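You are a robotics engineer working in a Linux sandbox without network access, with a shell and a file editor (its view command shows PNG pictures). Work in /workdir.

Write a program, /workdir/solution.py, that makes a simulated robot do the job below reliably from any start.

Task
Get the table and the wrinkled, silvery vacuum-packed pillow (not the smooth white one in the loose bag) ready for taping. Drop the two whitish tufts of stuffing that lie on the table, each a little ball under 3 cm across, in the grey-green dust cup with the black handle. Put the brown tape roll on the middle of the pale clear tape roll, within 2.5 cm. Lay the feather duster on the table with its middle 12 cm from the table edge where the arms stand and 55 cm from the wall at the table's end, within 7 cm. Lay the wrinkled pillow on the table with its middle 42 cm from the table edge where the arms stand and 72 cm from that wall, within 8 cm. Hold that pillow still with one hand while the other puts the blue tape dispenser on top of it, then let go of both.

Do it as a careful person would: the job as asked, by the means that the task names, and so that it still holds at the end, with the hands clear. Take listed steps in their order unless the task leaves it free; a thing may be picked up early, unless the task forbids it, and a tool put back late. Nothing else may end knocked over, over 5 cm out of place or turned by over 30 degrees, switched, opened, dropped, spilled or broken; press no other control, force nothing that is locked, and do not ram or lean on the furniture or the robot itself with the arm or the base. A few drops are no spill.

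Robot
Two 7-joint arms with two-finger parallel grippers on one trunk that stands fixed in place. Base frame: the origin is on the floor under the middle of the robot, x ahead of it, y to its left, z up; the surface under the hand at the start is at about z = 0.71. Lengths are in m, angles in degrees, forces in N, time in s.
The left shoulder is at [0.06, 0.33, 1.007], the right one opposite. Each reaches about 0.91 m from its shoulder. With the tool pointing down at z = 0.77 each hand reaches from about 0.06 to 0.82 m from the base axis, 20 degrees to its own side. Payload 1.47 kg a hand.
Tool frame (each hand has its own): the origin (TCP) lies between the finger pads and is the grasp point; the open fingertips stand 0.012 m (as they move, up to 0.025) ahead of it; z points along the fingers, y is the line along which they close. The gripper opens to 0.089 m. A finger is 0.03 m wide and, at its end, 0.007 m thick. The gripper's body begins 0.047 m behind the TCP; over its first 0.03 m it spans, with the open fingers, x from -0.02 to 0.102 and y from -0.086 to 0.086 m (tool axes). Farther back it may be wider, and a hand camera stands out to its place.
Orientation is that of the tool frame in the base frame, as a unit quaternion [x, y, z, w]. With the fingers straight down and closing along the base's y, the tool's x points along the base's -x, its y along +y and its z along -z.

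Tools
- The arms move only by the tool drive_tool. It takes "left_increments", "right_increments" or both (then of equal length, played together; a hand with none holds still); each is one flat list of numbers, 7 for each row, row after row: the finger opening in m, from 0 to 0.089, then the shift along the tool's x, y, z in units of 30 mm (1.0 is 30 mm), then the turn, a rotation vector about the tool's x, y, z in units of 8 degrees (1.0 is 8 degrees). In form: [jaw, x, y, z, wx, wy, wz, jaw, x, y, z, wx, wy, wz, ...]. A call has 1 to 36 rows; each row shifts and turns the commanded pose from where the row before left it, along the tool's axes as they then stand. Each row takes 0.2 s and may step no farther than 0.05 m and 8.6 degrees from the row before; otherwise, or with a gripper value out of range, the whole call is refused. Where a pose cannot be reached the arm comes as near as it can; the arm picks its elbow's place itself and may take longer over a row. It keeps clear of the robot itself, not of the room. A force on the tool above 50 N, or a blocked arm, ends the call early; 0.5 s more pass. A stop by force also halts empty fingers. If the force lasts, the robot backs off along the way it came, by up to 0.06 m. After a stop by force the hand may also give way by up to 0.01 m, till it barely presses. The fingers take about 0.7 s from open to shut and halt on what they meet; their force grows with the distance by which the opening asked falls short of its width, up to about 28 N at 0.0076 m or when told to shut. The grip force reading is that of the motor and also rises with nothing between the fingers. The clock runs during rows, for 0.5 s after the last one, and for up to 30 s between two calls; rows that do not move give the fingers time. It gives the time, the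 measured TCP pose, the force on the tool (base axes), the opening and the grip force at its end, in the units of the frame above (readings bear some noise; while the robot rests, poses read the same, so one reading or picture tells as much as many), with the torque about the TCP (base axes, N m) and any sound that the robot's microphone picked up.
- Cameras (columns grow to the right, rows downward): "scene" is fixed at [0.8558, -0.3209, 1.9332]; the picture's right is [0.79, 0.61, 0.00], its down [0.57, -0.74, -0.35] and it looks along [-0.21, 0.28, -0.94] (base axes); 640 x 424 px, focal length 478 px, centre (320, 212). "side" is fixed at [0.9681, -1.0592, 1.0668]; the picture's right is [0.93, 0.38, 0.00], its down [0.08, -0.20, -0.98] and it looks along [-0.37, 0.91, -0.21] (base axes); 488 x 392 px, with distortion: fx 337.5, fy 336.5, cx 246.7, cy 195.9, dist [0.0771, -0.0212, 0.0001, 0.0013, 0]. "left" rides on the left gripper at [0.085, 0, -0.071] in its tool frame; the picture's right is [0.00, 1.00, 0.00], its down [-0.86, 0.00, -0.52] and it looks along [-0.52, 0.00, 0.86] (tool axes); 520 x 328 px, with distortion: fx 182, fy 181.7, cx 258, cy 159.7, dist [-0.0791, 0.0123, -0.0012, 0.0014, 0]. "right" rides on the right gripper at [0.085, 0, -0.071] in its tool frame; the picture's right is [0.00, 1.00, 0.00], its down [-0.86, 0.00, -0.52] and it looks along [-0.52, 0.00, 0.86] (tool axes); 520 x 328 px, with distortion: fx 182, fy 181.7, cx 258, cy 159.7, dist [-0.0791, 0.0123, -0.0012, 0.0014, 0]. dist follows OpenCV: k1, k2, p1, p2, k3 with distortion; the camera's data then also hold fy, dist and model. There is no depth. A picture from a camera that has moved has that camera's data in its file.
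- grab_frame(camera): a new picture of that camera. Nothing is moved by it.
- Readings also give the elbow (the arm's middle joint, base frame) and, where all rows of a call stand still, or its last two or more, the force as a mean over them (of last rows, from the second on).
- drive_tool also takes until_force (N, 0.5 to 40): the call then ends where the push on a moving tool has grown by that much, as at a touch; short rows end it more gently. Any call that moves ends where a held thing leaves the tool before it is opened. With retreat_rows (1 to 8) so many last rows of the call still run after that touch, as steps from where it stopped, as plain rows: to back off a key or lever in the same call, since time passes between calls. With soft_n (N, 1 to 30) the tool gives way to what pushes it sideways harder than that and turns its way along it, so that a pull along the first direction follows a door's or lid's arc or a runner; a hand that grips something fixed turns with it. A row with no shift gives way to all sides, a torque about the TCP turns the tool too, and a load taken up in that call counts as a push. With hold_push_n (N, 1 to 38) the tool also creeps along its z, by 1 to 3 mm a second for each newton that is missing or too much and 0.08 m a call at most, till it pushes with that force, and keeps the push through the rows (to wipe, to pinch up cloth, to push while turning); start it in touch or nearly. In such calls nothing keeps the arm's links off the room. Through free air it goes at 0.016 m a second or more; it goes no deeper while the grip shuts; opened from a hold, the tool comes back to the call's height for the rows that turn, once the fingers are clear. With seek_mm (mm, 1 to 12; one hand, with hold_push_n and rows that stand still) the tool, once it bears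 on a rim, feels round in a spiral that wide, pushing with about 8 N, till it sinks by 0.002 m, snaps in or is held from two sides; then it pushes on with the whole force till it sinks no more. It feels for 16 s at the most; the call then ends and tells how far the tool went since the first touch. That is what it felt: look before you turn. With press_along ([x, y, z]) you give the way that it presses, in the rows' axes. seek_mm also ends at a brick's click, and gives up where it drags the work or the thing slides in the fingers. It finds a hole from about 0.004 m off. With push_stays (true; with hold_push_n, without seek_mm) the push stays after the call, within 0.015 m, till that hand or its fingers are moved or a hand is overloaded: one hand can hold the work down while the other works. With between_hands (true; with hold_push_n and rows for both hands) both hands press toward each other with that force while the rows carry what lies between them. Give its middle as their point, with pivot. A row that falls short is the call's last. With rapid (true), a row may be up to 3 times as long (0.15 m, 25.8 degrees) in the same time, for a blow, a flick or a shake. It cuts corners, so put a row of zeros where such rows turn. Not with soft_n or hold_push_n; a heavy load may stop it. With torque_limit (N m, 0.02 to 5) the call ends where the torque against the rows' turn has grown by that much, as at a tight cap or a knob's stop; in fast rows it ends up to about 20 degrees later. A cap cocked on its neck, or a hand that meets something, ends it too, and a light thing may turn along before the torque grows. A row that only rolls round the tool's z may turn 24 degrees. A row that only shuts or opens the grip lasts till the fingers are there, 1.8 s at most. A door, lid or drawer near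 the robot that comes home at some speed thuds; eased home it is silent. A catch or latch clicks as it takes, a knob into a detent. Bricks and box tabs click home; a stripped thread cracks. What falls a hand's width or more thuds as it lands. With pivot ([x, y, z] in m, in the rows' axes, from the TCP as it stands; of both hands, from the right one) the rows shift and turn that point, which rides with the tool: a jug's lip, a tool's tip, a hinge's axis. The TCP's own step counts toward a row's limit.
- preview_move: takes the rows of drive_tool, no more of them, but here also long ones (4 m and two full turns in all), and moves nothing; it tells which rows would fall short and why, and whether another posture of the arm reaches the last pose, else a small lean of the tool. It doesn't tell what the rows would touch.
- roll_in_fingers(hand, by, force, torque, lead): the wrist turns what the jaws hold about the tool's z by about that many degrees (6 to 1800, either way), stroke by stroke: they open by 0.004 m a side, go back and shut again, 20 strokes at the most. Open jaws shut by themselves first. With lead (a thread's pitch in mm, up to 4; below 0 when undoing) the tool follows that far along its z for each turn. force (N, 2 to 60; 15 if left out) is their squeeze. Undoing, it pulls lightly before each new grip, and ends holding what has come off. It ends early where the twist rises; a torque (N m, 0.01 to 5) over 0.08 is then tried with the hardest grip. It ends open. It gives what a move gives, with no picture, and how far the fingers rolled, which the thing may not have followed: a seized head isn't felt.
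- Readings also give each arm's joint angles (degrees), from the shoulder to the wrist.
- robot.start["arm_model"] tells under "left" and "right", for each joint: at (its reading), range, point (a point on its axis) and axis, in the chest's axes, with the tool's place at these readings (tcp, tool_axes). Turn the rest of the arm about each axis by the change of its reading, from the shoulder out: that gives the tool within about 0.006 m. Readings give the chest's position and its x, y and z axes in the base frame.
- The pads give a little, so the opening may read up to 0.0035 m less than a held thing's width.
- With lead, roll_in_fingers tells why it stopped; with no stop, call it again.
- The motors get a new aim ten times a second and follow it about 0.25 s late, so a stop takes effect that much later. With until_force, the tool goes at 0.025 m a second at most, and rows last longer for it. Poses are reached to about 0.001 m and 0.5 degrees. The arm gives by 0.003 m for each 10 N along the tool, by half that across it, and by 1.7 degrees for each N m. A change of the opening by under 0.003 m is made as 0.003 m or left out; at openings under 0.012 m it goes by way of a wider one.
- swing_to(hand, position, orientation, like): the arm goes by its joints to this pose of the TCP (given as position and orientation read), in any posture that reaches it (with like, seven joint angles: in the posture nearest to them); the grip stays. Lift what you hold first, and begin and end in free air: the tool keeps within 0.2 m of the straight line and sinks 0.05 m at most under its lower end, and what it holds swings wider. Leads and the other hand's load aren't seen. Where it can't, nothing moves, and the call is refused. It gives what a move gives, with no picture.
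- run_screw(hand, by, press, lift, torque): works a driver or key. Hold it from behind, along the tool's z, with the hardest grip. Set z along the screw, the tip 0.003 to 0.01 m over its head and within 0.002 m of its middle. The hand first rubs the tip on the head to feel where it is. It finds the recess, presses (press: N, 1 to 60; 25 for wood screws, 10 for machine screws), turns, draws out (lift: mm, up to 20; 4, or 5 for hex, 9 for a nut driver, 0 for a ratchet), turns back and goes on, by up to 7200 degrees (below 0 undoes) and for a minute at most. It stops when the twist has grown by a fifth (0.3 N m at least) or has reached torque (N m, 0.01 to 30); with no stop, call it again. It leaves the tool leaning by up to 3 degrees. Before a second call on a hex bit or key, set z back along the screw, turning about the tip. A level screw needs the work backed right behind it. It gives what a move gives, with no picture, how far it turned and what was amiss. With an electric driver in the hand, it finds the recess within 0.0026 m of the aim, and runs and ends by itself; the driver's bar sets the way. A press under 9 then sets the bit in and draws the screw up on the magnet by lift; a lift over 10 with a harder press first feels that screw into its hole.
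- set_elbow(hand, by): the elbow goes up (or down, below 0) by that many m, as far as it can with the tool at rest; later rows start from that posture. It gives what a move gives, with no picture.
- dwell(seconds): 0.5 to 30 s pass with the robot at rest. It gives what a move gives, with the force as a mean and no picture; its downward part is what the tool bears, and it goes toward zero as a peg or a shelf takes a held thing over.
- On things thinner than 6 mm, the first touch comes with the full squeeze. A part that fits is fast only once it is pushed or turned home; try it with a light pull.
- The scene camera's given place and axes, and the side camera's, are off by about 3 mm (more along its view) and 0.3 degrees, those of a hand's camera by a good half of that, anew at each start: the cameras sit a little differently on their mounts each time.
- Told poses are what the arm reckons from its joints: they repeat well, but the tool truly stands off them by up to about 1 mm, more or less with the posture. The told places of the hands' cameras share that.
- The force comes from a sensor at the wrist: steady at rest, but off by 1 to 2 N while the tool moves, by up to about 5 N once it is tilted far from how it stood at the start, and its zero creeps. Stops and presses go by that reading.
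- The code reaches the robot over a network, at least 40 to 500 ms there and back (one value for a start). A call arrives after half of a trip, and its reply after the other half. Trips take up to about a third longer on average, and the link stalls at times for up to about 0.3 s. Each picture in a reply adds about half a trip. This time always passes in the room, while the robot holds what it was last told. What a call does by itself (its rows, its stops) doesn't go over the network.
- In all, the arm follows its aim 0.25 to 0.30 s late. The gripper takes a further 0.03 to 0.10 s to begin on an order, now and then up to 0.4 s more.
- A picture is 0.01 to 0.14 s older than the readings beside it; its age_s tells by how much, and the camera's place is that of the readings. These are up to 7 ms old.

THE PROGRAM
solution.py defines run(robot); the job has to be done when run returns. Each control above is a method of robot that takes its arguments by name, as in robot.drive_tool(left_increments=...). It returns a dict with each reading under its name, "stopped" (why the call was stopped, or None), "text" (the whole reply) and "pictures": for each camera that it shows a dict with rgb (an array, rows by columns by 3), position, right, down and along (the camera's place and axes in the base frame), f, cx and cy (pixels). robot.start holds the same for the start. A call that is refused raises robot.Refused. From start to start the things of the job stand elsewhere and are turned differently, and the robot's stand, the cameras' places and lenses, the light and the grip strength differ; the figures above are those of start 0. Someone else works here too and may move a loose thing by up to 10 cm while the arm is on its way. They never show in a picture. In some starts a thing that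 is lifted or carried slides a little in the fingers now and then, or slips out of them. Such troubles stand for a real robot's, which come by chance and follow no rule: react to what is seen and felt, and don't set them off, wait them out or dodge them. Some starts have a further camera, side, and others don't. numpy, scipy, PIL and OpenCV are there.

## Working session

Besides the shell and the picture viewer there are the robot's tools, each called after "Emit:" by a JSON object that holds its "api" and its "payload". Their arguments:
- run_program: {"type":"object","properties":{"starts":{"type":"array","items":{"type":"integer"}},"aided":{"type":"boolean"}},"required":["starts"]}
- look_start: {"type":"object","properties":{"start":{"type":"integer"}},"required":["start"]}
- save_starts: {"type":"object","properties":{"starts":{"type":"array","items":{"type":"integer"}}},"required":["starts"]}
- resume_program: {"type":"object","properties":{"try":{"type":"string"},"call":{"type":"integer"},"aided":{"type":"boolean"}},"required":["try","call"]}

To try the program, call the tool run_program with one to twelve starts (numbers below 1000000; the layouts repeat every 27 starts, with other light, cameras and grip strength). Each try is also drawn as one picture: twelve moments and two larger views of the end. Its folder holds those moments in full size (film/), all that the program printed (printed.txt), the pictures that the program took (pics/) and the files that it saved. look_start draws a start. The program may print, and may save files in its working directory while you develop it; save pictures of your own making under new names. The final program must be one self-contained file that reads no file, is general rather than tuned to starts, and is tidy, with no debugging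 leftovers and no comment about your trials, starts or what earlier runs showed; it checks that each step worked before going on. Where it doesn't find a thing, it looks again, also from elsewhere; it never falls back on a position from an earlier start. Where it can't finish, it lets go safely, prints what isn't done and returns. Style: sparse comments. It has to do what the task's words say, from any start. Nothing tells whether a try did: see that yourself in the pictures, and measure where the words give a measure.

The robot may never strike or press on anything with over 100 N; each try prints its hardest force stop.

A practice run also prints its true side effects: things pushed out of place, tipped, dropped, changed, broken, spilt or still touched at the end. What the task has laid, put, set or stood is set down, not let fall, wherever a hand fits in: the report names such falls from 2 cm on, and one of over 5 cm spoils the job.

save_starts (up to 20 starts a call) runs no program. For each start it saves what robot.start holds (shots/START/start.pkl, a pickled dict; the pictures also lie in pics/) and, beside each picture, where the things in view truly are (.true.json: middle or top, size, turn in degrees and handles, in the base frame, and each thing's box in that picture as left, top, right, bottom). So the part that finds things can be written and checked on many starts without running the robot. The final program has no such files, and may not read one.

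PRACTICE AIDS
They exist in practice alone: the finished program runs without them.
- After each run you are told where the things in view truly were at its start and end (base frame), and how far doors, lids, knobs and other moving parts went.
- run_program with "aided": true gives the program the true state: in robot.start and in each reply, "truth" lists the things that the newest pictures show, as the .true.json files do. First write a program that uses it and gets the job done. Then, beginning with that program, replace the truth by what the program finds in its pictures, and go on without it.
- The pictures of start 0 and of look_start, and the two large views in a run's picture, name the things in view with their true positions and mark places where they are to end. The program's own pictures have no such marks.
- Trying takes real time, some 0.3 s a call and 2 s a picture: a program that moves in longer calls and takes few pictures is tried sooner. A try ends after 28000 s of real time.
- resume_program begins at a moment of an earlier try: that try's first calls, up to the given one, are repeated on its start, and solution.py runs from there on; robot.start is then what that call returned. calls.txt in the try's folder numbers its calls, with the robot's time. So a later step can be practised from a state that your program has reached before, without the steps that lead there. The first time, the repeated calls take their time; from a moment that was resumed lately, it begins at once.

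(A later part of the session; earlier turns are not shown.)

```bash
cd /workdir; cat src/10_head.py src/20_arm.py src/30_view.py
```

```text
"""Readies the packing table: tufts into the cup, roll on roll, duster and pillow laid, dispenser on the pillow."""
import copy
import functools
import itertools

import cv2
import numpy as np
from scipy import ndimage
from scipy.spatial.transform import Rotation

TABLE, DEPTH = 0.71, 0.92


class Failed(Exception):
    """A step cannot be finished."""


class Missed(Failed):
    """The fingers did not get hold of a thing."""


class Slipped(Failed):
    """The carried thing has left the fingers."""

    def __init__(self, thing):
        super().__init__(f"the {thing.shape.name} slipped out of the fingers")
        self.thing = thing


def wrap(angle):
    return (angle + 180.0) % 360.0 - 180.0


def heading(angle):
    return np.array([np.cos(np.radians(angle)), np.sin(np.radians(angle))])


def bearing(vector):
    return float(np.degrees(np.arctan2(vector[1], vector[0])))


def distance(a, b):
    return float(np.linalg.norm(np.asarray(a)[:2] - np.asarray(b)[:2]))


def turned(points, angle):
    c, s = heading(angle)
    return np.asarray(points, float) @ np.array([[c, s], [-s, c]])


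def tool_axes(yaw, lean):
    """Fingers down with the camera toward yaw; lean tips the fingers to the camera's side."""
    (c, s), (a, b) = heading(yaw), heading(lean)
    return np.array([[c * a, s, c * b], [s * a, -c, s * b], [b, 0.0, -a]])


def between(start, end, step=0.035, turn=7.0):
    """Evenly spaced poses (x, y, z, yaw, lean) after start, up to end."""
    gap = np.asarray(end, float) - start
    count = int(np.ceil(max(np.linalg.norm(gap[:3]) / step, np.hypot(*gap[3:]) / turn, 1)))
    return start + np.outer(np.arange(1, count + 1) / count, gap)


def polyline(poses, step):
    return np.concatenate([poses[:1], *(between(a, b, step, 200 * step) for a, b in zip(poses, poses[1:]))])


def raised(pose, by):
    return np.asarray(pose, float) + [0, 0, by, 0, 0]


def fingertip(jaw):
    """How far the fingertips stand ahead of the tool point."""
    return float(np.interp(jaw, [0.0, 0.015, 0.03, 0.05, 0.07, 0.089], [0.025, 0.0259, 0.0257, 0.0236, 0.0194, 0.0129]))


def corners(xs, ys, zs):
    return np.array([(x, y, z) for x in xs for y in ys for z in zs])


def gripper_parts(jaw):
    """Convex pieces of the gripper in its tool frame."""
    tip, half = fingertip(jaw), jaw / 2
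    parts = [corners((-0.03, 0.022), (-0.056, 0.056), (-0.09, -0.047))]
    for s in (-1, 1):
        parts.append(np.r_[corners((-0.016, 0.016), (s * half, s * (half + 0.008)), (tip,)),
                           corners((-0.016, 0.016), (s * half, s * (half + 0.02)), (tip - 0.045,))])
        parts.append(np.r_[corners((-0.018, 0.018), (s * half, s * (half + 0.028)), (tip - 0.042, tip - 0.058)),
                           corners((-0.018, 0.018), (s * 0.01, s * (0.062 + 0.4 * half)), (-0.06,))])
    return parts


@functools.cache
def gripper_points(jaw):
    """Points all over the gripper and its camera, in the tool frame."""
    parts = gripper_parts(jaw) + [corners((0.02, 0.104), (-0.03, 0.03), (-0.1, -0.047))]
    return np.unique(np.concatenate([((part[:, None] + part) / 2).reshape(-1, 3) for part in parts]), axis=0)


def tool_height(tips, lean):
    """The tool point's height that puts the lowest edge of the shut fingers this far over the table."""
    return TABLE + tips + 0.026 * np.cos(np.radians(lean)) + 0.016 * np.sin(np.radians(abs(lean)))


class Linkage:
    """Kinematics of one arm in the base frame, joint angles in radians."""

    def __init__(self, start, side):
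        model = start["arm_model"][side]
        origin, chest = np.array(start["chest position"]), np.array(start["chest axes"]).T
        self.zero, self.range = np.radians(model["at"]), np.radians(model["range"])
        self.points = np.array(model["point"]) @ chest.T + origin
        self.axes = np.array(model["axis"]) @ chest.T
        self.axes /= np.linalg.norm(self.axes, axis=1, keepdims=True)
        self.tcp = chest @ model["tcp"] + origin
        self.tool = Rotation.from_matrix(chest @ np.array(model["tool_axes"]).T).as_matrix()
        self.shoulder = self.points[0]

    def forward(self, joints):
        turn, shift, points, axes = np.eye(3), np.zeros(3), [], []
        for point, axis, angle in zip(self.points, self.axes, joints - self.zero):
            points.append(turn @ point + shift)
            axes.append(turn @ axis)
            step = cv2.Rodrigues(axis * angle)[0]
            turn, shift = turn @ step, shift + turn @ (point - step @ point)
        return turn @ self.tcp + shift, turn @ self.tool, np.array(points), np.array(axes)

    def solve(self, pose, joints, rounds, upright=0):
        """Least joint motion to the pose; the first `upright` rounds also raise the elbow."""
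        goal = tool_axes(*pose[3:])
        for k in range(rounds):
            tcp, tool, points, axes = self.forward(joints)
            error = np.r_[pose[:3] - tcp, 0.3 * cv2.Rodrigues(goal @ tool.T)[0].ravel()]
            jacobian = np.vstack([np.cross(axes, tcp - points).T, 0.3 * axes.T])
            inverse = jacobian.T @ np.linalg.inv(jacobian @ jacobian.T + 1e-5 * np.eye(6))
            step = inverse @ error
            if k < upright:
                step -= (np.eye(7) - inverse @ jacobian) @ (joints * [0, 0, 0.9, 0, 0.05, 0, 0])
            step *= min(1.0, 0.3 / (np.abs(step).max() + 1e-9))
            joints = np.clip(joints + step, self.range[:, 0] + 0.02, self.range[:, 1] - 0.02)
        return joints, np.linalg.norm(error)

    def azimuth(self, pose):
        return bearing(pose[:2] - self.shoulder[:2])

    def unwound(self, pose):
        pose = np.array(pose, float)
        pose[3] = self.azimuth(pose) + wrap(pose[3] - self.azimuth(pose))
        return pose

    def posture(self, pose):
        """Joint angles with the elbow on top, or None if the pose is not comfortably reached."""
        pose = self.unwound(pose)
        azimuth = self.azimuth(pose)
        guess = np.radians([azimuth * np.sign(self.axes[0, 2]), 10, 0, 110, 0, 60, pose[3] - azimuth])
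        joints, error = self.solve(pose, guess, 26, upright=20)
        easy = error < 5e-4 and joints[3] > np.radians(30) and np.abs(joints[[4, 6]]).max() < np.radians(150)
        return joints if easy else None

    def swivel(self, joints):
        """How far the elbow hangs out of the upright plane through shoulder and wrist."""
        points = self.forward(joints)[2]
        across = heading(bearing(points[4] - self.shoulder) + 90)
        return abs((points[3] - self.shoulder)[:2] @ across)


class Load:
    """A thing in the fingers; it stays level as long as the hand keeps its lean."""

    def __init__(self, thing, pose):
        self.shape, self.lean = thing.shape, pose[4]
        self.offset, self.turn = turned(thing.place - pose[:2], -pose[3]), thing.yaw - pose[3]
        self.drop = pose[2] - thing.base

    def thing(self, pose):
        return Thing(self.shape, pose[:2] + turned(self.offset, pose[3]), pose[3] + self.turn, pose[2] - self.drop)

    def pose(self, place, yaw, base):
        """The hand's pose that brings the thing there."""
        return np.array([*(place - turned(self.offset, yaw - self.turn)), self.drop + base, yaw - self.turn, self.lean])


class Hand:
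    """Moves one arm through poses (x, y, z, yaw, lean) and keeps its elbow upright."""

    def __init__(self, robot, side, readings):
        self.robot, self.side, self.readings = robot, side, readings
        self.linkage = Linkage(robot.start, side)
        self.jaw = 0.089
        self.load = None
        self.aim = self.measured()

    def read(self, name):
        return np.array(self.readings[f"{self.side}_{name}"], float)

    def measured(self):
        return self.read("position"), Rotation.from_quat(self.read("orientation")).as_matrix()

    @property
    def joints(self):
        return np.radians(self.read("joint angles"))

    @property
    def width(self):
        return float(self.read("gripper_width"))

    @property
    def pose(self):
        position, axes = self.aim
        yaw = np.degrees(np.arctan2(axes[0, 1], -axes[1, 1]))
        return self.linkage.unwound([*position, yaw, np.degrees(np.arcsin(axes[2, 0]))])

    @property
    def upward_force(self):
        return self.read("force")[2]

    def parts(self):
        """Convex pieces of the gripper and the forearm as they stand."""
        position, axes = self.measured()
        elbow, wrist = self.linkage.forward(self.joints)[2][[3, 5]]
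        block = corners(*[(-0.06, 0.06)] * 3)
        return ([position + part @ axes.T for part in gripper_parts(self.width)],
                [np.r_[wrist + block, end + block] for end in (elbow, position - 0.1 * axes[:, 2])])

    def note(self, reply):
        self.readings.update(reply)
        if reply["stopped"]:
            self.aim = self.measured()
        if self.load and self.width < self.load.shape.grip[0]:
            thing, self.load = self.load.thing(self.pose), None
            raise Slipped(thing)
        return reply["stopped"]

    def drive(self, poses, **options):
        """Plays one row for each pose; returns why it was stopped, or None."""
        for first in range(0, len(poses), 36):
            rows = []
            for pose in poses[first:first + 36]:
                (position, axes), goal = self.aim, tool_axes(*pose[3:])
                turn = np.degrees(Rotation.from_matrix(axes.T @ goal).as_rotvec())
                rows += [self.jaw, *(axes.T @ (pose[:3] - position) / 0.03), *(turn / 8)]
                self.aim = np.array(pose[:3]), goal
            stopped = self.note(self.robot.drive_tool(**{f"{self.side}_increments": list(map(float, rows))}, **options))
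            if stopped:
                return stopped
        return None

    def swing(self, pose):
        joints = self.linkage.posture(pose)
        if joints is None:
            return False
        axes = tool_axes(*pose[3:])
        try:
            reply = self.robot.swing_to(hand=self.side, position=list(map(float, pose[:3])),
                                        orientation=Rotation.from_matrix(axes).as_quat().tolist(),
                                        like=np.degrees(joints).tolist())
        except self.robot.Refused:
            return False
        self.aim = np.array(pose[:3], float), axes
        return not self.note(reply)

    def rest(self, rows=3):
        for _ in range(3):
            if not self.drive([self.pose] * rows):
                break

    def set_jaw(self, opening):
        self.jaw = opening
        self.rest(4)
        return self.width

    def move(self, *poses, step=0.035):
        """Straight lines through free air, in stages between which the elbow is set upright."""
        path = polyline([self.pose, *map(self.linkage.unwound, poses)], step)[1:]
        setbacks = 0
        while len(path):
            if self.linkage.swivel(self.joints) > 0.025:
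                self.swing(self.pose)
            joints = self.joints
            for count, pose in enumerate(path, 1):
                joints = self.linkage.solve(pose, joints, 2)[0]
                if count >= 3 and self.linkage.swivel(joints) > 0.04:
                    break
            stopped = self.drive(path[:count])
            position, axes = self.measured()
            if not stopped and np.linalg.norm(position - self.aim[0]) < 0.004 and np.abs(axes - self.aim[1]).max() < 0.03:
                path = path[count:]
                continue
            self.aim, setbacks = (position, axes), setbacks + 1
            self.rest()
            if setbacks > 2:
                raise Failed(f"the {self.side} arm does not get there: {stopped or 'out of reach'}")
            nearest = np.argmin(np.linalg.norm((path[:count] - self.pose) * [1, 1, 1, 0.002, 0.002], axis=1))
            path = np.r_[between(self.pose, path[nearest], step), path[nearest + 1:]]

    def lower(self, height, force, step=0.004):
        """Goes straight down to a height; True if it touches something on the way."""
        free = self.upward_force
        for _ in range(4):
            goal = raised(self.pose, height - self.pose[2])
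            if not self.drive(between(self.pose, goal, step), until_force=force):
                return False
            self.rest()
            if self.upward_force > free + 0.6:
                break
        return True


def lightness(rgb):
    return np.log(rgb.mean(2) + 0.05)


def warmth(rgb):
    rgb = cv2.GaussianBlur(rgb, (0, 0), 0.6)
    return (rgb[..., 0] - rgb[..., 2]) / (rgb.sum(2) + 0.15)


def grain(rgb):
    light = lightness(rgb)
    detail = cv2.GaussianBlur(light, (0, 0), 0.8) - cv2.GaussianBlur(light, (0, 0), 3)
    return detail / np.sqrt(cv2.GaussianBlur(detail * detail, (0, 0), 5) + 1e-4)


def brownness(rgb):
    return np.clip((warmth(rgb) - 0.11) / 0.08, 0, 1)


def paleness(rgb):
    return np.clip((warmth(rgb) - 0.02) / 0.05, 0, 1) * (1 - cv2.dilate(brownness(rgb), np.ones((5, 5))) ** 2)


# Each channel is scaled so that a clear step in it is about 1.
CHANNELS = {
    "light": lambda rgb: lightness(rgb) / 0.25,
    "brown": brownness,
    "pale": paleness,
    "blue": lambda rgb: np.clip((-warmth(rgb) - 0.06) / 0.1, 0, 1),
    "grain": grain,
}


class View:
    """A picture with its camera, the table's colour cast taken out and the robot masked."""

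    def __init__(self, picture, camera):
        self.camera = camera
        self.origin = np.array(picture["position"], float)
        self.axes = np.array([picture["right"], picture["down"], picture["along"]], float)
        self.focal = np.array([picture["f"], picture.get("fy", picture["f"])], float)
        self.centre = np.array([picture["cx"], picture["cy"]], float)
        self.dist = np.array(picture.get("dist", np.zeros(5)), float)
        rgb = np.asarray(picture["rgb"], np.float32)
        pixels = rgb[::4, ::4].reshape(-1, 3)
        grey = pixels[(np.ptp(pixels, axis=1) < 0.3 * pixels.max(1)) & (pixels.min(1) > 40) & (pixels.max(1) < 245)]
        self.rgb = rgb / (np.median(grey, axis=0) if len(grey) > 50 else np.float32(128))
        self.free = np.ones(rgb.shape[:2], np.uint8)
        self.channels = {}

    def channel(self, name):
        if name not in self.channels:
            self.channels[name] = np.float32(CHANNELS[name](self.rgb))
        return self.channels[name]

    def project(self, points):
        local = (np.asarray(points, np.float32) - np.float32(self.origin)) @ np.float32(self.axes.T)
        depth = np.maximum(local[..., 2], 1e-3)
        x, y = np.clip(local[..., 0] / depth, -3, 3), np.clip(local[..., 1] / depth, -3, 3)
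        k1, k2, p1, p2, k3 = self.dist.tolist()
        r2 = x * x + y * y
        near = np.minimum(r2, 4.0)
        scale = 1 + near * (k1 + near * (k2 + near * k3))
        u = x * scale + 2 * p1 * x * y + p2 * (r2 + 2 * x * x)
        v = y * scale + p1 * (r2 + 2 * y * y) + 2 * p2 * x * y
        (fx, fy), (cx, cy) = self.focal.tolist(), self.centre.tolist()
        return fx * u + cx, fy * v + cy

    def hide(self, points, margin=3):
        """Masks the convex hull of the points."""
        points = np.asarray(points, float)
        points = points[(points - self.origin) @ self.axes[2] > 0.005]
        if len(points) > 2:
            hull = cv2.convexHull(np.stack(self.project(points), axis=-1).astype(np.int32))
            cv2.fillConvexPoly(self.free, hull, 0)
            cv2.polylines(self.free, [hull], True, 0, 2 * margin)

    def without(self, things):
        """A copy in which these things are masked too."""
        view = copy.copy(self)
        view.free = self.free.copy()
        for thing in things:
            view.hide(thing.hull())
        return view

    def sample(self, image, points):
        """The image's values at a grid of points, and which of them are in sight."""
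        u, v = self.project(points)
        seen = cv2.remap(self.free, u, v, cv2.INTER_NEAREST, borderValue=0) > 0
        return cv2.remap(image, u, v, cv2.INTER_LINEAR, borderMode=cv2.BORDER_REPLICATE), seen


class Grid:
    """A level raster over the table; rows run along x, columns along y."""

    def __init__(self, low, high, cell):
        self.low, self.cell = np.array(low, float), cell
        xs, ys = (np.arange(a, b + cell / 2, cell) for a, b in zip(low, high))
        self.xy = np.stack(np.meshgrid(xs, ys, indexing="ij"), axis=-1).astype(np.float32)

    @classmethod
    def around(cls, centre, half, cell):
        return cls(np.asarray(centre) - half, np.asarray(centre) + half, cell)

    def at(self, height):
        return np.dstack([self.xy, np.full(self.xy.shape[:2], TABLE + height, np.float32)])

    def distance(self, point):
        return np.hypot(self.xy[..., 0] - float(point[0]), self.xy[..., 1] - float(point[1]))

    def blur(self, image, sigma):
        return cv2.GaussianBlur(np.float32(image), (0, 0), sigma / self.cell)

    def disc(self, diameter):
        return cv2.getStructuringElement(cv2.MORPH_ELLIPSE, (int(diameter / self.cell / 2) * 2 + 1,) * 2)

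    def steepness(self, view, spread):
        """A weight that favours what the view sees from right above."""
        return np.exp(-0.5 * (self.distance(view.origin) / (spread * float(view.origin[2] - TABLE))) ** 2)

    def fuse(self, views, channel, height, spread=0.5):
        total, weights = 0.0, 1e-9
        for view in views:
            values, seen = view.sample(view.channel(channel), self.at(height))
            weight = seen * self.steepness(view, spread)
            total, weights = total + weight * values, weights + weight
        return np.float32(total / weights), weights > 1e-4

    def peaks(self, image, apart, count):
        """The best local maxima as (value, row, column)."""
        image, found = image.copy(), []
        for _ in range(count):
            row, column = np.unravel_index(np.argmax(image), image.shape)
            found.append((float(image[row, column]), row, column))
            image[self.distance(self.xy[row, column]) < apart] = -np.inf
        return found
```

```bash
cd /workdir; cat src/40_shapes.py src/50_table.py
```

```text
def arc(centre, radius, start, end, count):
    return np.asarray(centre) + radius * heading(np.linspace(start, end, count)).T


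def rim_pairs(outline, spacing, gaps):
    """Pairs (inner point, outer point, outward normal) along an anticlockwise outline."""
    outline = np.r_[outline, outline[:1]]
    run = np.r_[0, np.cumsum(np.linalg.norm(np.diff(outline, axis=0), axis=1))]

    def along(lengths):
        return np.stack([np.interp(lengths % run[-1], run, outline[:, k]) for k in (0, 1)], axis=1)

    stops = np.arange(0, run[-1], spacing)
    normals = turned(along(stops + 0.002) - along(stops - 0.002), -90)
    normals /= np.linalg.norm(normals, axis=1, keepdims=True)
    inner, outer = np.array([gaps[k % len(gaps)] for k in range(len(stops))]).T[..., None]
    return np.stack([along(stops) - inner * normals, along(stops) + outer * normals, normals], axis=1)


def flat_pairs(pairs):
    return np.array([(high, low, (0, 0)) for high, low in pairs], float)


def cup_pairs():
    pairs = []
    for s in (-1, 1):
        for k, u in enumerate(s * np.linspace(0.018, 0.072, 7)):
            gap = (0.003, 0.007)[k % 2]
            pairs += [((u, gap), (u, -gap)), ((0.8 * u, 0.078), (0.8 * u, -0.025 - 0.008 * k))]
        for k, v in enumerate(np.linspace(-0.08, 0.04, 10)):
            pairs.append(((s * (0.013 + 0.004 * (k % 2)), v), (0, v)))
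        for u in s * (0.025 + 0.0125 * np.arange(4)):
            pairs += [((u, 0.058), (u, 0.073)), ((u, 0.02), (u, 0.005)), ((u, 0.04), (u + s * 0.006, 0.04))]
        for angle in np.radians(np.linspace(8, 80, 8)):
            rim = np.array([s * 0.082 * np.cos(angle) ** 0.75, -0.105 * np.sin(angle) ** 0.75])
            pairs.append((rim, 0.91 * rim))
    return flat_pairs(pairs)


def duster_pairs():
    plume = np.array([(-0.21, -0.036), (-0.06, -0.038), (0.01, -0.025), (0.07, -0.006),
                      (0.07, 0.006), (0.01, 0.025), (-0.06, 0.038), (-0.21, 0.036)])
    pairs = [(outer, inner) for inner, outer, _ in rim_pairs(plume, 0.007, [(0.007, 0.007), (0.01, 0.014)])]
    return flat_pairs(pairs + [((u, 0), (u, v)) for u in np.linspace(0.085, 0.19, 10) for v in (-0.022, 0.022)])


class Shape:
    """What a thing looks like from above (pairs of points with a step in one channel) and the room it takes."""

    def __init__(self, name, top, discs, channel=None, level=0.0, pairs=None, least=0.5, grip=None, jaw=None):
        self.name, self.top = name, top
        self.discs = np.array([(*disc, top)[:4] for disc in discs], float)
        self.channel, self.level, self.pairs, self.least = channel, level, pairs, least
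        self.grip, self.jaw = grip, jaw
        self.round = len(discs) == 1


class Thing:
    def __init__(self, shape, place, yaw=0.0, base=0.0, score=1.0):
        self.shape, self.place, self.yaw, self.base, self.score = shape, np.array(place, float), yaw, base, score

    def point(self, local):
        return self.place + turned(local, self.yaw)

    def discs(self):
        """Its footprint as rows of x, y, radius and height of the top."""
        discs = self.shape.discs
        return np.c_[self.point(discs[:, :2]), discs[:, 2], TABLE + self.base + discs[:, 3]]

    def hull(self):
        rims = np.concatenate([arc((x, y), radius, 0, 330, 12) for x, y, radius, _ in self.discs()])
        return np.concatenate([np.c_[rims, np.full(len(rims), TABLE + z)] for z in (0, self.base + self.shape.top)])


GAPS = [(0.002, 0.002), (0.005, 0.005), (0.009, 0.009)]
RING = rim_pairs(arc((0, 0), 0.052, 0, 355, 72), 0.0045, GAPS)
HUB = np.array([0.002, -0.032])
PLATE = np.r_[arc(HUB, 0.0405, 145, 408, 30), [(0.029, 0.02), (0.022, 0.058), (0.015, 0.068), (-0.003, 0.068),
                                                 (-0.024, 0.042), (-0.029, 0.028), (-0.0315, 0.005)]]

CUP = Shape("dust cup", 0.123, [(u, v, 0.072) for u in (-0.014, 0.014) for v in (-0.036, 0, 0.036)],
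            "light", 0.103, cup_pairs(), least=0.45)
BROWN = Shape("brown roll", 0.048, [(0, 0, 0.052)], "brown", 0.048, RING, grip=(0.008, 0.026), jaw=0.042)
PALE = Shape("pale roll", 0.048, [(0, 0, 0.052)], "pale", 0.048, RING)
DISPENSER = Shape("tape dispenser", 0.06, [(*HUB, 0.05), (-0.003, 0.018, 0.036), (0.004, 0.05, 0.022)],
                  "blue", 0.06, rim_pairs(PLATE, 0.004, [(0.002, 0.002), (0.004, 0.005), (0.005, 0.009)]),
                  grip=(0.005, 0.022), jaw=0.038)
DUSTER = Shape("feather duster", 0.045,
               [(u, 0, np.interp(u, [-0.06, 0.07], [0.04, 0.015])) for u in np.r_[-0.18:0.07:0.03, 0.08:0.21:0.02]],
               "light", 0.02, duster_pairs(), least=0.55, grip=(0.008, 0.06), jaw=0.085)
PILLOW = Shape("wrinkled pillow", 0.066,
               [(u, v * (1 - 0.3 * (u > 0.15)), 0.06) for u in np.linspace(-0.19, 0.19, 9) for v in (-0.07, 0, 0.07)]
               + [(u, -0.044, 0.016, 0.03) for u in (0.26, 0.28, 0.3, 0.32)])
TUFT = Shape("tuft", 0.014, [(0, 0, 0.01)], least=0.35, grip=(0.003, 0.022), jaw=0.05)


def pair_scores(image, seen, pairs, cell, pad):
    """Summed steps and number of pairs in sight, for every cell at least `pad` cells inside the image."""
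    rows, columns = image.shape[0] - 2 * pad, image.shape[1] - 2 * pad
    image = np.where(seen, image, np.float32("nan"))
    total, count = np.zeros((2, rows, columns), np.float32)
    for (a, b), (c, d) in np.rint(pairs[:, :2] / cell).astype(int) + pad:
        step = np.clip(image[a:a + rows, b:b + columns] - image[c:c + rows, d:d + columns], -1, 1)
        known = step == step
        total += np.where(known, step, 0)
        count += known
    return total, count


def padded(shape, grid):
    pad = int(np.linalg.norm(shape.pairs[:, :2], axis=-1).max() / grid.cell) + 2
    return Grid(grid.low - pad * grid.cell, np.float64(grid.xy[-1, -1]) + pad * grid.cell, grid.cell), pad


def refine(thing, views, half, cell, yaws):
    shape = thing.shape
    grid = Grid.around(thing.place, half, cell)
    wide, pad = padded(shape, grid)
    yaws = [0.0] if shape.round else thing.yaw + np.asarray(yaws)
    total, count = np.zeros((2, len(yaws), *grid.xy.shape[:2]))
    for view in views:
        image, seen = view.sample(view.channel(shape.channel), wide.at(thing.base + shape.level))
        for k, yaw in enumerate(yaws):
            pairs = turned(shape.pairs, yaw)
            # A side wall that faces the camera hides the outline there.
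            facing = ((view.origin[:2] - thing.place - pairs[:, 0]) * pairs[:, 2]).sum(1) > 0.01
            steps, known = pair_scores(image, seen, pairs[~facing], cell, pad)
            total[k] += steps
            count[k] += known
    scores = total / np.maximum(count, 0.4 * len(shape.pairs))
    smooth = ndimage.gaussian_filter(scores, (0.6, 0.8, 0.8), mode="nearest")
    k, row, column = np.unravel_index(np.argmax(smooth), scores.shape)
    return Thing(shape, grid.xy[row, column], wrap(yaws[k]), thing.base, float(scores[k, row, column]))


def fit(thing, views):
    """Refines a rough pose in the three views that are nearest to it."""
    def usable(view):
        patch = Grid.around(thing.place, 0.04, 0.02).at(thing.base + thing.shape.level)
        return view.sample(view.free, patch)[1].mean() > 0.3

    views = sorted(filter(usable, views), key=lambda view: np.linalg.norm(view.origin - [*thing.place, TABLE]))[:3]
    return refine(refine(thing, views, 0.016, 0.002, np.arange(-12, 13, 3)), views, 0.004, 0.001, np.arange(-3, 4))


def find(shape, views, low, high, base=0.0, avoid=()):
    """The best match of the shape between two corners of the table, or None."""
    grid = Grid(low, high, 0.004)
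    wide, pad = padded(shape, grid)
    image, seen = wide.fuse(views, shape.channel, base + shape.level, spread=0.35)
    yaws = [0.0] if shape.round else np.arange(0, 360, 10.0)
    scores = []
    for yaw in yaws:
        total, count = pair_scores(image, seen, turned(shape.pairs, yaw), grid.cell, pad)
        scores.append(total / np.maximum(count, 0.8 * len(shape.pairs)))
    best, which = np.max(scores, axis=0), np.argmax(scores, axis=0)
    for other in avoid:
        best[grid.distance(other.place) < 0.06] = -1
    peaks = grid.peaks(best, 0.04, 4)
    found = [fit(Thing(shape, grid.xy[row, column], yaws[which[row, column]], base), views)
             for value, row, column in peaks if value > 0.6 * peaks[0][0]]
    thing = max(found, key=lambda thing: thing.score, default=None)
    return thing if thing and thing.score > shape.least else None


def best_line(level, seen, grid, axis):
    """The long line, about square to a base axis, across which the level rises most: (unit normal, offset)."""
    level = np.where(seen, level, np.nan)
    steps = np.clip(np.roll(level, -2, axis) - np.roll(level, 2, axis), -1, 1)[2:-2, 2:-2]
    points, steps = grid.xy[2:-2, 2:-2][np.isfinite(steps)], steps[np.isfinite(steps)]
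    lines = []
    for angle in 90 * axis + np.arange(-8, 8.1, 0.5):
        offsets = points @ heading(angle)
        bins = np.rint((offsets - offsets.min()) / grid.cell).astype(int)
        means = np.bincount(bins, steps) / np.maximum(np.bincount(bins), 0.5 / grid.cell)
        lines.append((means.max(), angle, offsets.min() + means.argmax() * grid.cell))
    step, angle, offset = max(lines)
    if step < 0.25:
        raise Failed("the table's edge or the wall was not seen")
    return heading(angle), offset


class Table:
    """The table's near edge and the wall at its end."""

    def __init__(self, views):
        grid = Grid((0.0, -0.6), (0.4, 0.5), 0.003)
        light, seen = grid.fuse(views, "light", 0.0)
        level = np.clip(light, -3, -1) / 2 - grid.fuse(views, "brown", 0.0)[0]
        self.outward, self.edge = best_line(level, seen, grid, 0)
        grid = Grid((self.edge + 0.02, 0.4), (1.05, 1.0), 0.003)
        self.wallward, self.wall = best_line(*grid.fuse(views, "light", 0.0), grid, 1)

    def from_edge(self, points):
        return np.asarray(points)[..., :2] @ self.outward - self.edge

    def from_wall(self, points):
        return self.wall - np.asarray(points)[..., :2] @ self.wallward

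    def spot(self, from_edge, from_wall):
        return np.linalg.solve([self.outward, self.wallward], [self.edge + from_edge, self.wall - from_wall])

    def holds(self, points, margin):
        ahead = self.from_edge(points)
        return (ahead > margin) & (ahead < DEPTH - margin) & (self.from_wall(points) > margin)


def agreement(views, grid, height, table):
    """How well the fine texture of each camera's views agrees on a level at that height."""
    points, products, pairs = grid.at(height), 0.0, 0.0
    for camera in {view.camera for view in views}:
        total = squares = weights = weight_squares = np.float32(0)
        for view in (view for view in views if view.camera == camera):
            values, seen = view.sample(view.channel("grain"), points)
            beyond = points + (points - np.float32(view.origin)) * np.float32(height / (view.origin[2] - TABLE - height))
            weight = seen * table.holds(beyond, 0.01) * grid.steepness(view, 0.65)
            total, squares = total + weight * values, squares + (weight * values) ** 2
            weights, weight_squares = weights + weight, weight_squares + weight ** 2
        products, pairs = products + total ** 2 - squares, pairs + weights ** 2 - weight_squares
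    return grid.blur(products, 0.009) / (grid.blur(pairs, 0.009) + 0.01)


def find_pillow(views, table, low, high):
    """The large, finely wrinkled plateau that the views agree on, or None."""
    grid = Grid(low, high, 0.003)
    raised = np.max([agreement(views, grid, height, table) for height in np.arange(0.04, 0.076, 0.005)], axis=0)
    mask = np.uint8(grid.blur(raised - agreement(views, grid, 0.0, table), 0.008) > 0.2)
    labels, count = ndimage.label(cv2.morphologyEx(np.uint8(ndimage.binary_fill_holes(mask)), cv2.MORPH_OPEN, grid.disc(0.11)))
    if not count:
        return None
    points = grid.xy[labels == 1 + np.argmax(np.bincount(labels.ravel())[1:])].astype(float)
    area = len(points) * grid.cell ** 2
    axis = np.linalg.eigh(np.cov(points.T))[1][:, 1]
    pillow = Thing(PILLOW, points.mean(0), bearing(axis * np.sign(axis @ table.wallward)), score=area)
    return pillow if 0.07 < area < 0.17 else None


def find_clutter(views, table):
    """Discs over the large white bundles that are no part of the job."""
    grid = Grid((table.edge, -1.0), (table.edge + DEPTH, table.wall + 0.05), 0.01)
    levels = []
    for view in views:
        light, seen = view.sample(cv2.blur(view.channel("light"), (7, 7)), grid.at(0.03))
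        levels.append(np.where(seen & (grid.distance(view.origin) < 0.55), light, np.inf))
    dimmest = np.min(levels, axis=0)
    white = np.uint8((dimmest > 0.25) & np.isfinite(dimmest) & table.holds(grid.xy, 0.0))
    middles = grid.xy[::3, ::3][cv2.erode(white, grid.disc(0.09))[::3, ::3] > 0]
    return np.c_[middles, np.tile([0.055, TABLE + 0.15], (len(middles), 1))]


def ring_around(image, grid, radius):
    shifts = np.rint(arc((0, 0), radius, 0, 330, 12) / grid.cell).astype(int)
    return np.array([np.roll(image, tuple(shift), (0, 1)) for shift in shifts])


def find_tufts(views, table, low, high, count):
    """The small spots that are brighter than plain table on all sides, best first."""
    grid = Grid(low, high, 0.0015)
    total = weights = np.zeros(grid.xy.shape[:2], np.float32)
    for view in views:
        light, seen = view.sample(view.channel("light"), grid.at(0.007))
        light = grid.blur(cv2.morphologyEx(light, cv2.MORPH_OPEN, grid.disc(0.0065)), 0.0015)
        ring = ring_around(light, grid, 0.013)
        # Against the lamp's glare a tuft does not stand out, so such views have no say there.
        weight = cv2.erode(np.uint8(seen), grid.disc(0.024), borderValue=0) * grid.steepness(view, 0.5)
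        weight *= np.clip(1 - ring.mean(0), 0.02, 1)
        total = total + weight * np.clip(grid.blur(light, 0.002) - ring.max(0), -0.3, 1.2)
        weights = weights + weight
    scores = total / (weights + 0.15) * table.holds(grid.xy, 0.015)
    return [Thing(TUFT, grid.xy[row, column], score=value) for value, row, column in grid.peaks(scores, 0.018, count)]
```

```bash
cd /workdir; cat src/60_room.py src/70_job.py
```

```text
def hanging(thing):
    """A thing as rows of x, y, radius and the height of its underside."""
    return np.c_[thing.discs()[:, :3], np.full(len(thing.shape.discs), TABLE + thing.base)]


def hand_body(pose, jaw, load=None):
    points = pose[:3] + gripper_points(jaw) @ tool_axes(*pose[3:]).T
    body = np.c_[points[:, :2], np.zeros(len(points)), points[:, 2]]
    return np.r_[body, hanging(load.thing(pose))] if load else body


def gaps(body, discs):
    """Sideways and upward room between each part of a body and each disc near it."""
    discs = discs[np.linalg.norm(discs[:, :2] - body[:, :2].mean(0), axis=1) < 0.6]
    sideways = np.hypot(body[:, :1] - discs[:, 0], body[:, 1:2] - discs[:, 1]) - body[:, 2:3] - discs[:, 2]
    return sideways, body[:, 3:] - discs[:, 3]


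def clearance(body, discs):
    return float(np.maximum(*gaps(body, discs)).min(initial=1.0))


def spread(needs, path, slope):
    """The least profile along a path that meets each need and changes no faster than the slope."""
    steps = np.linalg.norm(np.diff(path, axis=0) * [1, 1, 0, 0.002, 0], axis=1)
    run = np.r_[0, np.cumsum(steps)]
    return np.maximum((np.asarray(needs) - slope * np.abs(run[:, None] - run)).max(1), 0)


def offsets(radius, step):
    ticks = np.arange(-int(radius / step), int(radius / step) + 1) * step
    return [np.array(pair) for pair in itertools.product(ticks, ticks) if np.hypot(*pair) <= radius + 1e-6]


class Room:
    """Where everything is, and ways for a hand that keep clear of it."""

    def __init__(self, table, clutter, things):
        self.table, self.clutter, self.things = table, clutter, things
        self.tufts = []

    def obstacles(self, *spared):
        things = [thing for thing in [*self.things.values(), *self.tufts] if thing.shape not in spared]
        return np.concatenate([self.clutter, *(thing.discs() for thing in things)])

    def wall_room(self, pose, body):
        wrist = pose[:3] - np.outer([0.12, 0.28], tool_axes(*pose[3:])[:, 2])
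        return min((self.table.from_wall(body) - body[:, 2]).min(), self.table.from_wall(wrist).min() - 0.065)

    def reaches(self, hand, pose):
        joints = hand.linkage.posture(pose) if distance(pose, hand.linkage.shoulder) > 0.2 else None
        return joints is not None and self.table.from_wall(hand.linkage.forward(joints)[2][3]) > 0.15

    def choose(self, hand, options, jaw, obstacles, load=None, hover=0.07):
        """Of options (cost, pose, ...), the cheapest with room around it that the hand reaches: (room, pose)."""
        rated = []
        for cost, pose, *_ in options:
            pose = hand.linkage.unwound(pose)
            twist = abs(pose[3] - hand.linkage.azimuth(pose))
            if twist < 145:
                body = hand_body(pose, jaw, load)
                room = min(clearance(body, obstacles), self.wall_room(pose, body))
                rated.append((cost + 3 * max(0.03 - room, 0) + 0.01 * (twist / 145) ** 4, room, pose))
        for _, room, pose in sorted(rated, key=lambda entry: entry[0]):
            if room > 0 and self.reaches(hand, pose) and self.reaches(hand, raised(pose, hover)):
                return room, pose
        return -1.0, None

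    def lookout(self, hand, pose, lift, back):
        """A pose over the given one, drawn back so that the camera sees past the fingers if there is room."""
        options = [(1 - share + 5 * more, raised(pose, lift + more) - [*(share * back * heading(pose[3])), 0, 0, 0])
                   for share in (1, 0.6, 0.3, 0) for more in (0, 0.04, 0.08)]
        chosen = self.choose(hand, options, hand.jaw, self.obstacles(), hand.load, hover=0)[1]
        return raised(pose, lift) if chosen is None else chosen

    def route(self, hand, goal, margin):
        """Poses up to the goal that keep off the wall and the shoulder and rise only over what is in the way."""
        ends = hand.pose, hand.linkage.unwound(goal)
        path, shoulder = polyline(ends, 0.02), hand.linkage.shoulder[:2]
        spokes = path[:, :2] - shoulder
        radii = np.linalg.norm(spokes, axis=1, keepdims=True)
        path[:, :2] = shoulder + spokes / radii * np.maximum(radii, min(0.28, radii[0, 0], radii[-1, 0]))
        rooms = np.array([self.wall_room(pose, hand_body(pose, hand.jaw, hand.load)) for pose in path])
        path[:, :2] -= np.outer(spread(min(0.03, rooms[0], rooms[-1]) - rooms, path, 1.0), self.table.wallward)
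        path, obstacles, needs = polyline([ends[0], *path, ends[1]], 0.021), self.obstacles(), []
        for pose in path:
            sideways, upward = gaps(hand_body(pose, hand.jaw, hand.load), obstacles)
            needs.append((margin - upward[sideways < margin]).max(initial=0))
        path[:, 2] += spread(needs, path, 1.5)
        return thinned([ends[0], *path, ends[1]])


def thinned(poses):
    """The corners of a path, without its first pose."""
    points = np.array(poses) * [1, 1, 1, 0.002, 0.002]
    chord = points[-1] - points[0]
    along = np.clip((points - points[0]) @ chord / (chord @ chord + 1e-12), 0, 1)
    off = np.linalg.norm(points - points[0] - np.outer(along, chord), axis=1)
    if off.max() < 0.002:
        return [poses[-1]]
    return thinned(poses[:off.argmax() + 1]) + thinned(poses[off.argmax():])


def wall_grips(thing, centre, radius, angles, tips):
    """Poses with one finger inside a ring and one outside."""
    return [(abs(lean) / 1500 + cost,
             [*(thing.point(centre) + radius * heading(angle)), tool_height(thing.base + tips, lean), angle + side, lean])
            for angle, cost in angles for side in (-90, 90) for lean in (0, 10, -10, 20)]


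def grips(thing):
    """Ways (cost, pose) to take hold of a thing."""
    if thing.shape is BROWN:
        return wall_grips(thing, (0, 0), 0.043, [(angle, 0) for angle in range(0, 360, 15)], 0.012)
    if thing.shape is DISPENSER:
        # This part of the hub is away from the brake lever and the blade.
        return wall_grips(thing, HUB, 0.039, [(thing.yaw + a, abs(a + 15) / 3000) for a in range(-60, 1, 15)], 0.024)
    if thing.shape is DUSTER:
        return [(lean / 2500 + abs(u + 0.06) / 2, [*thing.point((u, 0)), tool_height(thing.base + 0.004, lean), thing.yaw + side, lean])
                for u in np.arange(-0.04, -0.18, -0.02) for side in (0, 180) for lean in (0, 10, 20, 28, 36, 44)]
    return [(lean / 1000 + abs(wrap(yaw - 20)) / 20000, [*thing.place, tool_height(thing.base + 0.0005, lean), yaw, lean])
            for yaw in range(0, 360, 15) for lean in (0, 12, 24, 36)]


def vantages(hand, point, height):
    """Poses (cost, pose) with the camera about over a point."""
    azimuth = hand.linkage.azimuth(point)
    return [(abs(back) / 3 + abs(turn) / 9000 + lean / 3000,
             [*(point - back * heading(azimuth) - 0.05 * heading(azimuth + turn)), height, azimuth + turn, lean])
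            for back in (0, 0.06, 0.12, 0.2, -0.07, -0.14) for turn in (0, -60, 60, -120, 120) for lean in (10, 22, 35)]


DUSTER_GOAL, PILLOW_GOAL = (0.12, 0.55), (0.42, 0.72)
PARKED = {"left": (0.38, 0.33, 1.03, 0, 10), "right": (0.38, -0.40, 1.03, 0, 10)}
SURVEY = {
    "right": [(0.36, -0.08, 0.96, 140, 12), (0.34, -0.30, 0.96, 110, 10), (0.32, -0.56, 0.96, 75, 10),
              (0.44, -0.52, 0.95, 0, 15), (0.61, -0.55, 0.95, 0, 22), (0.62, -0.32, 0.95, 0, 22),
              (0.80, -0.30, 0.96, 0, 35), (0.79, -0.08, 0.96, 0, 35), (0.61, -0.10, 0.95, 0, 22),
              (0.44, -0.10, 0.95, 0, 15), (0.44, -0.31, 0.95, 0, 15)],
    "left": [(0.40, 0.33, 0.95, 0, 10), (0.40, 0.11, 0.95, 0, 10), (0.61, 0.11, 0.95, 0, 22),
             (0.80, 0.12, 0.96, 0, 35), (0.83, 0.33, 0.98, 0, 35), (0.62, 0.33, 0.96, 0, 22)],
}
AREA = (0.2, -0.75), (1.05, 0.72)


class Worker:
    """Looks, picks up and puts down, and keeps the room up to date."""

    def __init__(self, robot):
        self.robot, self.room = robot, None
        readings = dict(robot.start)
        self.left, self.right = Hand(robot, "left", readings), Hand(robot, "right", readings)
        self.hands = self.right, self.left

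    def look(self, hand):
        view = View(self.robot.grab_frame(camera=hand.side)["pictures"][hand.side], hand.side)
        for each in self.hands:
            gripper, arm = each.parts()
            for part in gripper + ([] if each is hand else arm):
                view.hide(part)
        return view

    def travel(self, hand, pose):
        if hand.load:
            hand.move(*self.room.route(hand, pose, 0.022), step=0.025)
        else:
            hand.move(*self.room.route(hand, pose, 0.05 if distance(pose, hand.pose) > 0.04 else 0.01))

    def park(self, hand):
        if distance(hand.pose, PARKED[hand.side]) > 0.01 or hand.pose[2] < 1.0:
            hand.move(raised(hand.pose, max(0.9 - hand.pose[2], 0)))
            self.travel(hand, np.array(PARKED[hand.side]))

    def use(self, hand):
        self.park(self.left if hand is self.right else self.right)
        return hand

    def sweep(self):
        """Pictures of the whole table from both hands."""
        views = []
        for hand in self.hands:
            hand.jaw = 0.02
            for pose in SURVEY[hand.side]:
                hand.move(np.array(pose))
                views.append(self.look(hand))
            hand.move(np.array(PARKED[hand.side]))
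        return views

    def survey(self):
        for hand in self.hands:
            hand.set_jaw(0.02)
            first = raised(SURVEY[hand.side][0], 0.06)
            if not hand.swing(first):
                hand.move(first)
        views, things = [], {}
        for _ in range(2):
            views = self.sweep()
            for shape in (CUP, BROWN, DISPENSER, PALE, DUSTER):
                things[shape] = find(shape, views, *AREA, avoid=[t for t in things.values() if t and t.shape is not shape])
            views = [view.without(filter(None, things.values())) for view in views]
            table = Table(views)
            things[PILLOW] = find_pillow(views, table, *AREA)
            if all(things.values()):
                break
        things = {shape: thing for shape, thing in things.items() if thing}
        views = [view.without(things.values()) for view in views]
        self.room = Room(table, find_clutter(views, table), things)
        self.note_tufts(views)

    def note_tufts(self, views):
        table = self.room.table
        spots = find_tufts(views, table, (table.edge, -0.7), (0.88, 0.3), 8)
        self.room.tufts = [spot for spot in spots if spot.score > 0.25]

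    def known(self, shape):
        return self.room.things.get(shape) or self.locate(shape)

    def search(self, thing, views, reach=0.13):
        """The thing in these views, near where it was."""
        others = [other for other in self.room.things.values()
                  if other.shape in (BROWN, DISPENSER) and thing.shape is PALE]
        return find(thing.shape, views, thing.place - reach, thing.place + reach, thing.base, others)

    def observe(self, hand, wanted=None):
        """Looks with one hand, notes what has moved, and returns the wanted thing if it is seen."""
        view, things, found = self.look(hand), self.room.things, None
        if hand.load and hand.load.shape is not TUFT:
            held = fit(hand.load.thing(hand.pose), [view])
            if held.score > held.shape.least:
                hand.load = Load(held, hand.pose)
            view = view.without([hand.load.thing(hand.pose)])
        stacked = BROWN in things and things[BROWN].base > 0.02
        for shape, thing in list(things.items()):
            if shape is PILLOW or (shape is PALE and stacked):
                continue
            outline = np.c_[thing.point(shape.pairs[:, 0]), np.full(len(shape.pairs), TABLE + thing.base + shape.level)]
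            plain = view.sample(view.free, outline[None])[1].mean() > 0.75 and distance(view.origin, thing.place) < 0.22
            seen = self.search(thing, [view]) if plain or shape is wanted else None
            if seen and (shape is wanted or seen.score > shape.least + 0.15):
                things[shape] = seen
                found = seen if shape is wanted else found
        self.view = view
        return found

    def hand_for(self, point):
        return self.use(self.left if point[1] > -0.1 else self.right)

    def look_over(self, hand, point, height=0.95):
        pose = self.room.choose(hand, vantages(hand, np.asarray(point), height), hand.jaw, self.room.obstacles(), hover=0)[1]
        if pose is not None:
            self.travel(hand, pose)
        return self.look(hand)

    def locate(self, shape):
        """Finds a thing anew: from around its last place, then from all over the table."""
        last = self.room.things.get(shape)
        bases = {0.0, {BROWN: PALE.top, DISPENSER: 0.058, DUSTER: 0.058}.get(shape, 0.0)}

        def best(views, low, high):
            others = [self.room.things[other] for other in (BROWN, DISPENSER) if shape is PALE and other in self.room.things]
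            found = [find(shape, views, low, high, base, others) for base in bases]
            return max(filter(None, found), key=lambda thing: thing.score, default=None)

        thing, views = None, []
        if last:
            hand = self.hand_for(last.place)
            for shift in [(0, 0), (-0.08, -0.08), (0.08, -0.08), (0, 0.1)]:
                views.append(self.look_over(hand, last.place + shift))
                thing = best(views, last.place - 0.2, last.place + 0.2) if len(views) > 1 else None
                if thing:
                    break
        if not thing:
            for hand in self.hands:
                self.park(hand)
            thing = best(self.sweep(), *AREA)
        if not thing:
            raise Failed(f"the {shape.name} was not found")
        self.room.things[shape] = thing
        return thing

    def locate_pillow(self):
        things, last = self.room.things, self.room.things.get(PILLOW)
        others = [thing for thing in things.values() if thing is not last and thing.base < 0.03]
        pillow, views = None, []
        if last:
            hand = self.use(self.right)
            for spots in [(-0.13, 0.06), (-0.13, -0.06), (0.13, -0.06), (0.13, 0.06)], [(0, 0.14), (-0.25, 0), (0, -0.14)]:
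                views += [self.look_over(hand, last.point(spot), 0.98).without(others) for spot in spots]
                pillow = find_pillow(views, self.room.table, last.place - (0.32, 0.42), last.place + (0.32, 0.42))
                if pillow:
                    break
        if not pillow:
            for hand in self.hands:
                self.park(hand)
            pillow = find_pillow([view.without(others) for view in self.sweep()], self.room.table, *AREA)
        if not pillow:
            raise Failed("the wrinkled pillow was not found")
        things[PILLOW] = pillow
        return pillow

    def grip_pose(self, hand, thing):
        pose = self.room.choose(hand, grips(thing), thing.shape.jaw, self.grip_obstacles(thing))[1]
        if pose is None:
            raise Failed(f"there is no room to take the {thing.shape.name}")
        return pose

    def grip_obstacles(self, thing):
        beneath = {BROWN: PALE}.get(thing.shape, PILLOW) if thing.base > 0.02 else None
        return self.room.obstacles(thing.shape, beneath)

    def take(self, hand, thing, pose):
        """Goes down from right above a thing, grips it and lifts it a little."""
        shape, above = thing.shape, hand.pose[2]
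        hand.move(raised(pose, above - pose[2]))
        if hand.lower(pose[2], 4) and hand.pose[2] > pose[2] + 0.006:
            hand.move(raised(hand.pose, above - hand.pose[2]))
            raise Missed(f"the fingers met something on their way down to the {shape.name}")
        if not shape.grip[0] < hand.set_jaw(0.0) < shape.grip[1]:
            hand.set_jaw(shape.jaw)
            hand.move(raised(hand.pose, above - hand.pose[2]))
            raise Missed(f"the fingers did not close on the {shape.name}")
        hand.load = Load(thing, hand.pose)
        self.room.things.pop(shape, None)
        hand.move(raised(hand.pose, 0.022), step=0.008)

    def pick(self, hand, shape):
        thing = self.known(shape)
        self.use(hand)
        for _ in range(5):
            pose = self.grip_pose(hand, thing)
            hand.jaw = shape.jaw
            self.travel(hand, raised(pose, TABLE + thing.base + shape.top + 0.065 - pose[2]))
            seen = self.observe(hand, shape)
            if seen and distance(seen.place, thing.place) < 0.015 and (shape.round or abs(wrap(seen.yaw - thing.yaw)) < 12):
                held = Load(thing, pose)
                return self.take(hand, seen, held.pose(seen.place, thing.yaw if shape.round else seen.yaw, seen.base))
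            thing = seen or self.locate(shape)
            self.use(hand)
        raise Failed(f"the {shape.name} could not be placed in the picture")

    def release(self, hand):
        thing, hand.load = hand.load.thing(hand.pose), None
        hand.set_jaw(thing.shape.jaw)
        hand.move(raised(hand.pose, thing.shape.top + 0.02), step=0.012)
        return thing

    def put(self, hand, pose):
        """Lowers the load from right above until it rests, and lets go."""
        base = hand.load.thing(pose).base
        hand.move(raised(pose, 0.02), step=0.02)
        hand.rest()
        if not hand.lower(pose[2] - 0.014, 2.5, step=0.0025):
            hand.move(raised(pose, 0.03), step=0.012)
            raise Failed(f"nothing bears the {hand.load.shape.name} there")
        thing = self.release(hand)
        thing.base = base
        self.room.things[thing.shape] = thing

    def free_pose(self, hand, keep_out):
        """A pose that sets the load down on free table near the hand."""
        load, table = hand.load, self.room.table
        here = load.thing(hand.pose)
        options = []
        for shift in offsets(0.4, 0.04):
            for turn in (0, -45, 45, -90, 90):
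                thing = Thing(load.shape, here.place + shift, here.yaw + turn)
                if table.holds(thing.discs(), 0.06).all() and clearance(hanging(thing), keep_out) > 0.02:
                    room = clearance(hanging(thing), np.r_[keep_out, self.room.obstacles()])
                    options.append((np.hypot(*shift) / 8 + abs(turn) / 9000 + max(0.06 - room, 0), load.pose(thing.place, thing.yaw, 0)))
        options.sort(key=lambda option: option[0])
        return self.room.choose(hand, options[:200], load.shape.jaw, self.room.obstacles(), load)[1]

    def set_aside(self, hand, keep_out=np.zeros((0, 4))):
        for _ in range(3):
            pose = self.free_pose(hand, keep_out)
            if pose is None:
                break
            self.travel(hand, raised(pose, 0.025))
            self.observe(hand)
            if clearance(hand_body(pose, hand.jaw, hand.load), self.room.obstacles()) > 0:
                return self.put(hand, pose)
        raise Failed(f"there is no free place for the {hand.load.shape.name}")

    def recover(self, trouble):
        """Gets both hands empty and clear after a step went wrong."""
        if isinstance(trouble, Slipped) and trouble.thing.shape is not TUFT:
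            trouble.thing.base = 0.0
            self.room.things[trouble.thing.shape] = trouble.thing
        for hand in self.hands:
            if hand.load:
                self.set_aside(hand)
        for hand in self.hands:
            if hand.jaw == 0:
                hand.set_jaw(0.04)
            hand.move(raised(hand.pose, max(0.9 - hand.pose[2], 0)), step=0.02)
        if isinstance(trouble, Slipped) and trouble.thing.shape is not TUFT:
            self.locate(trouble.thing.shape)
```

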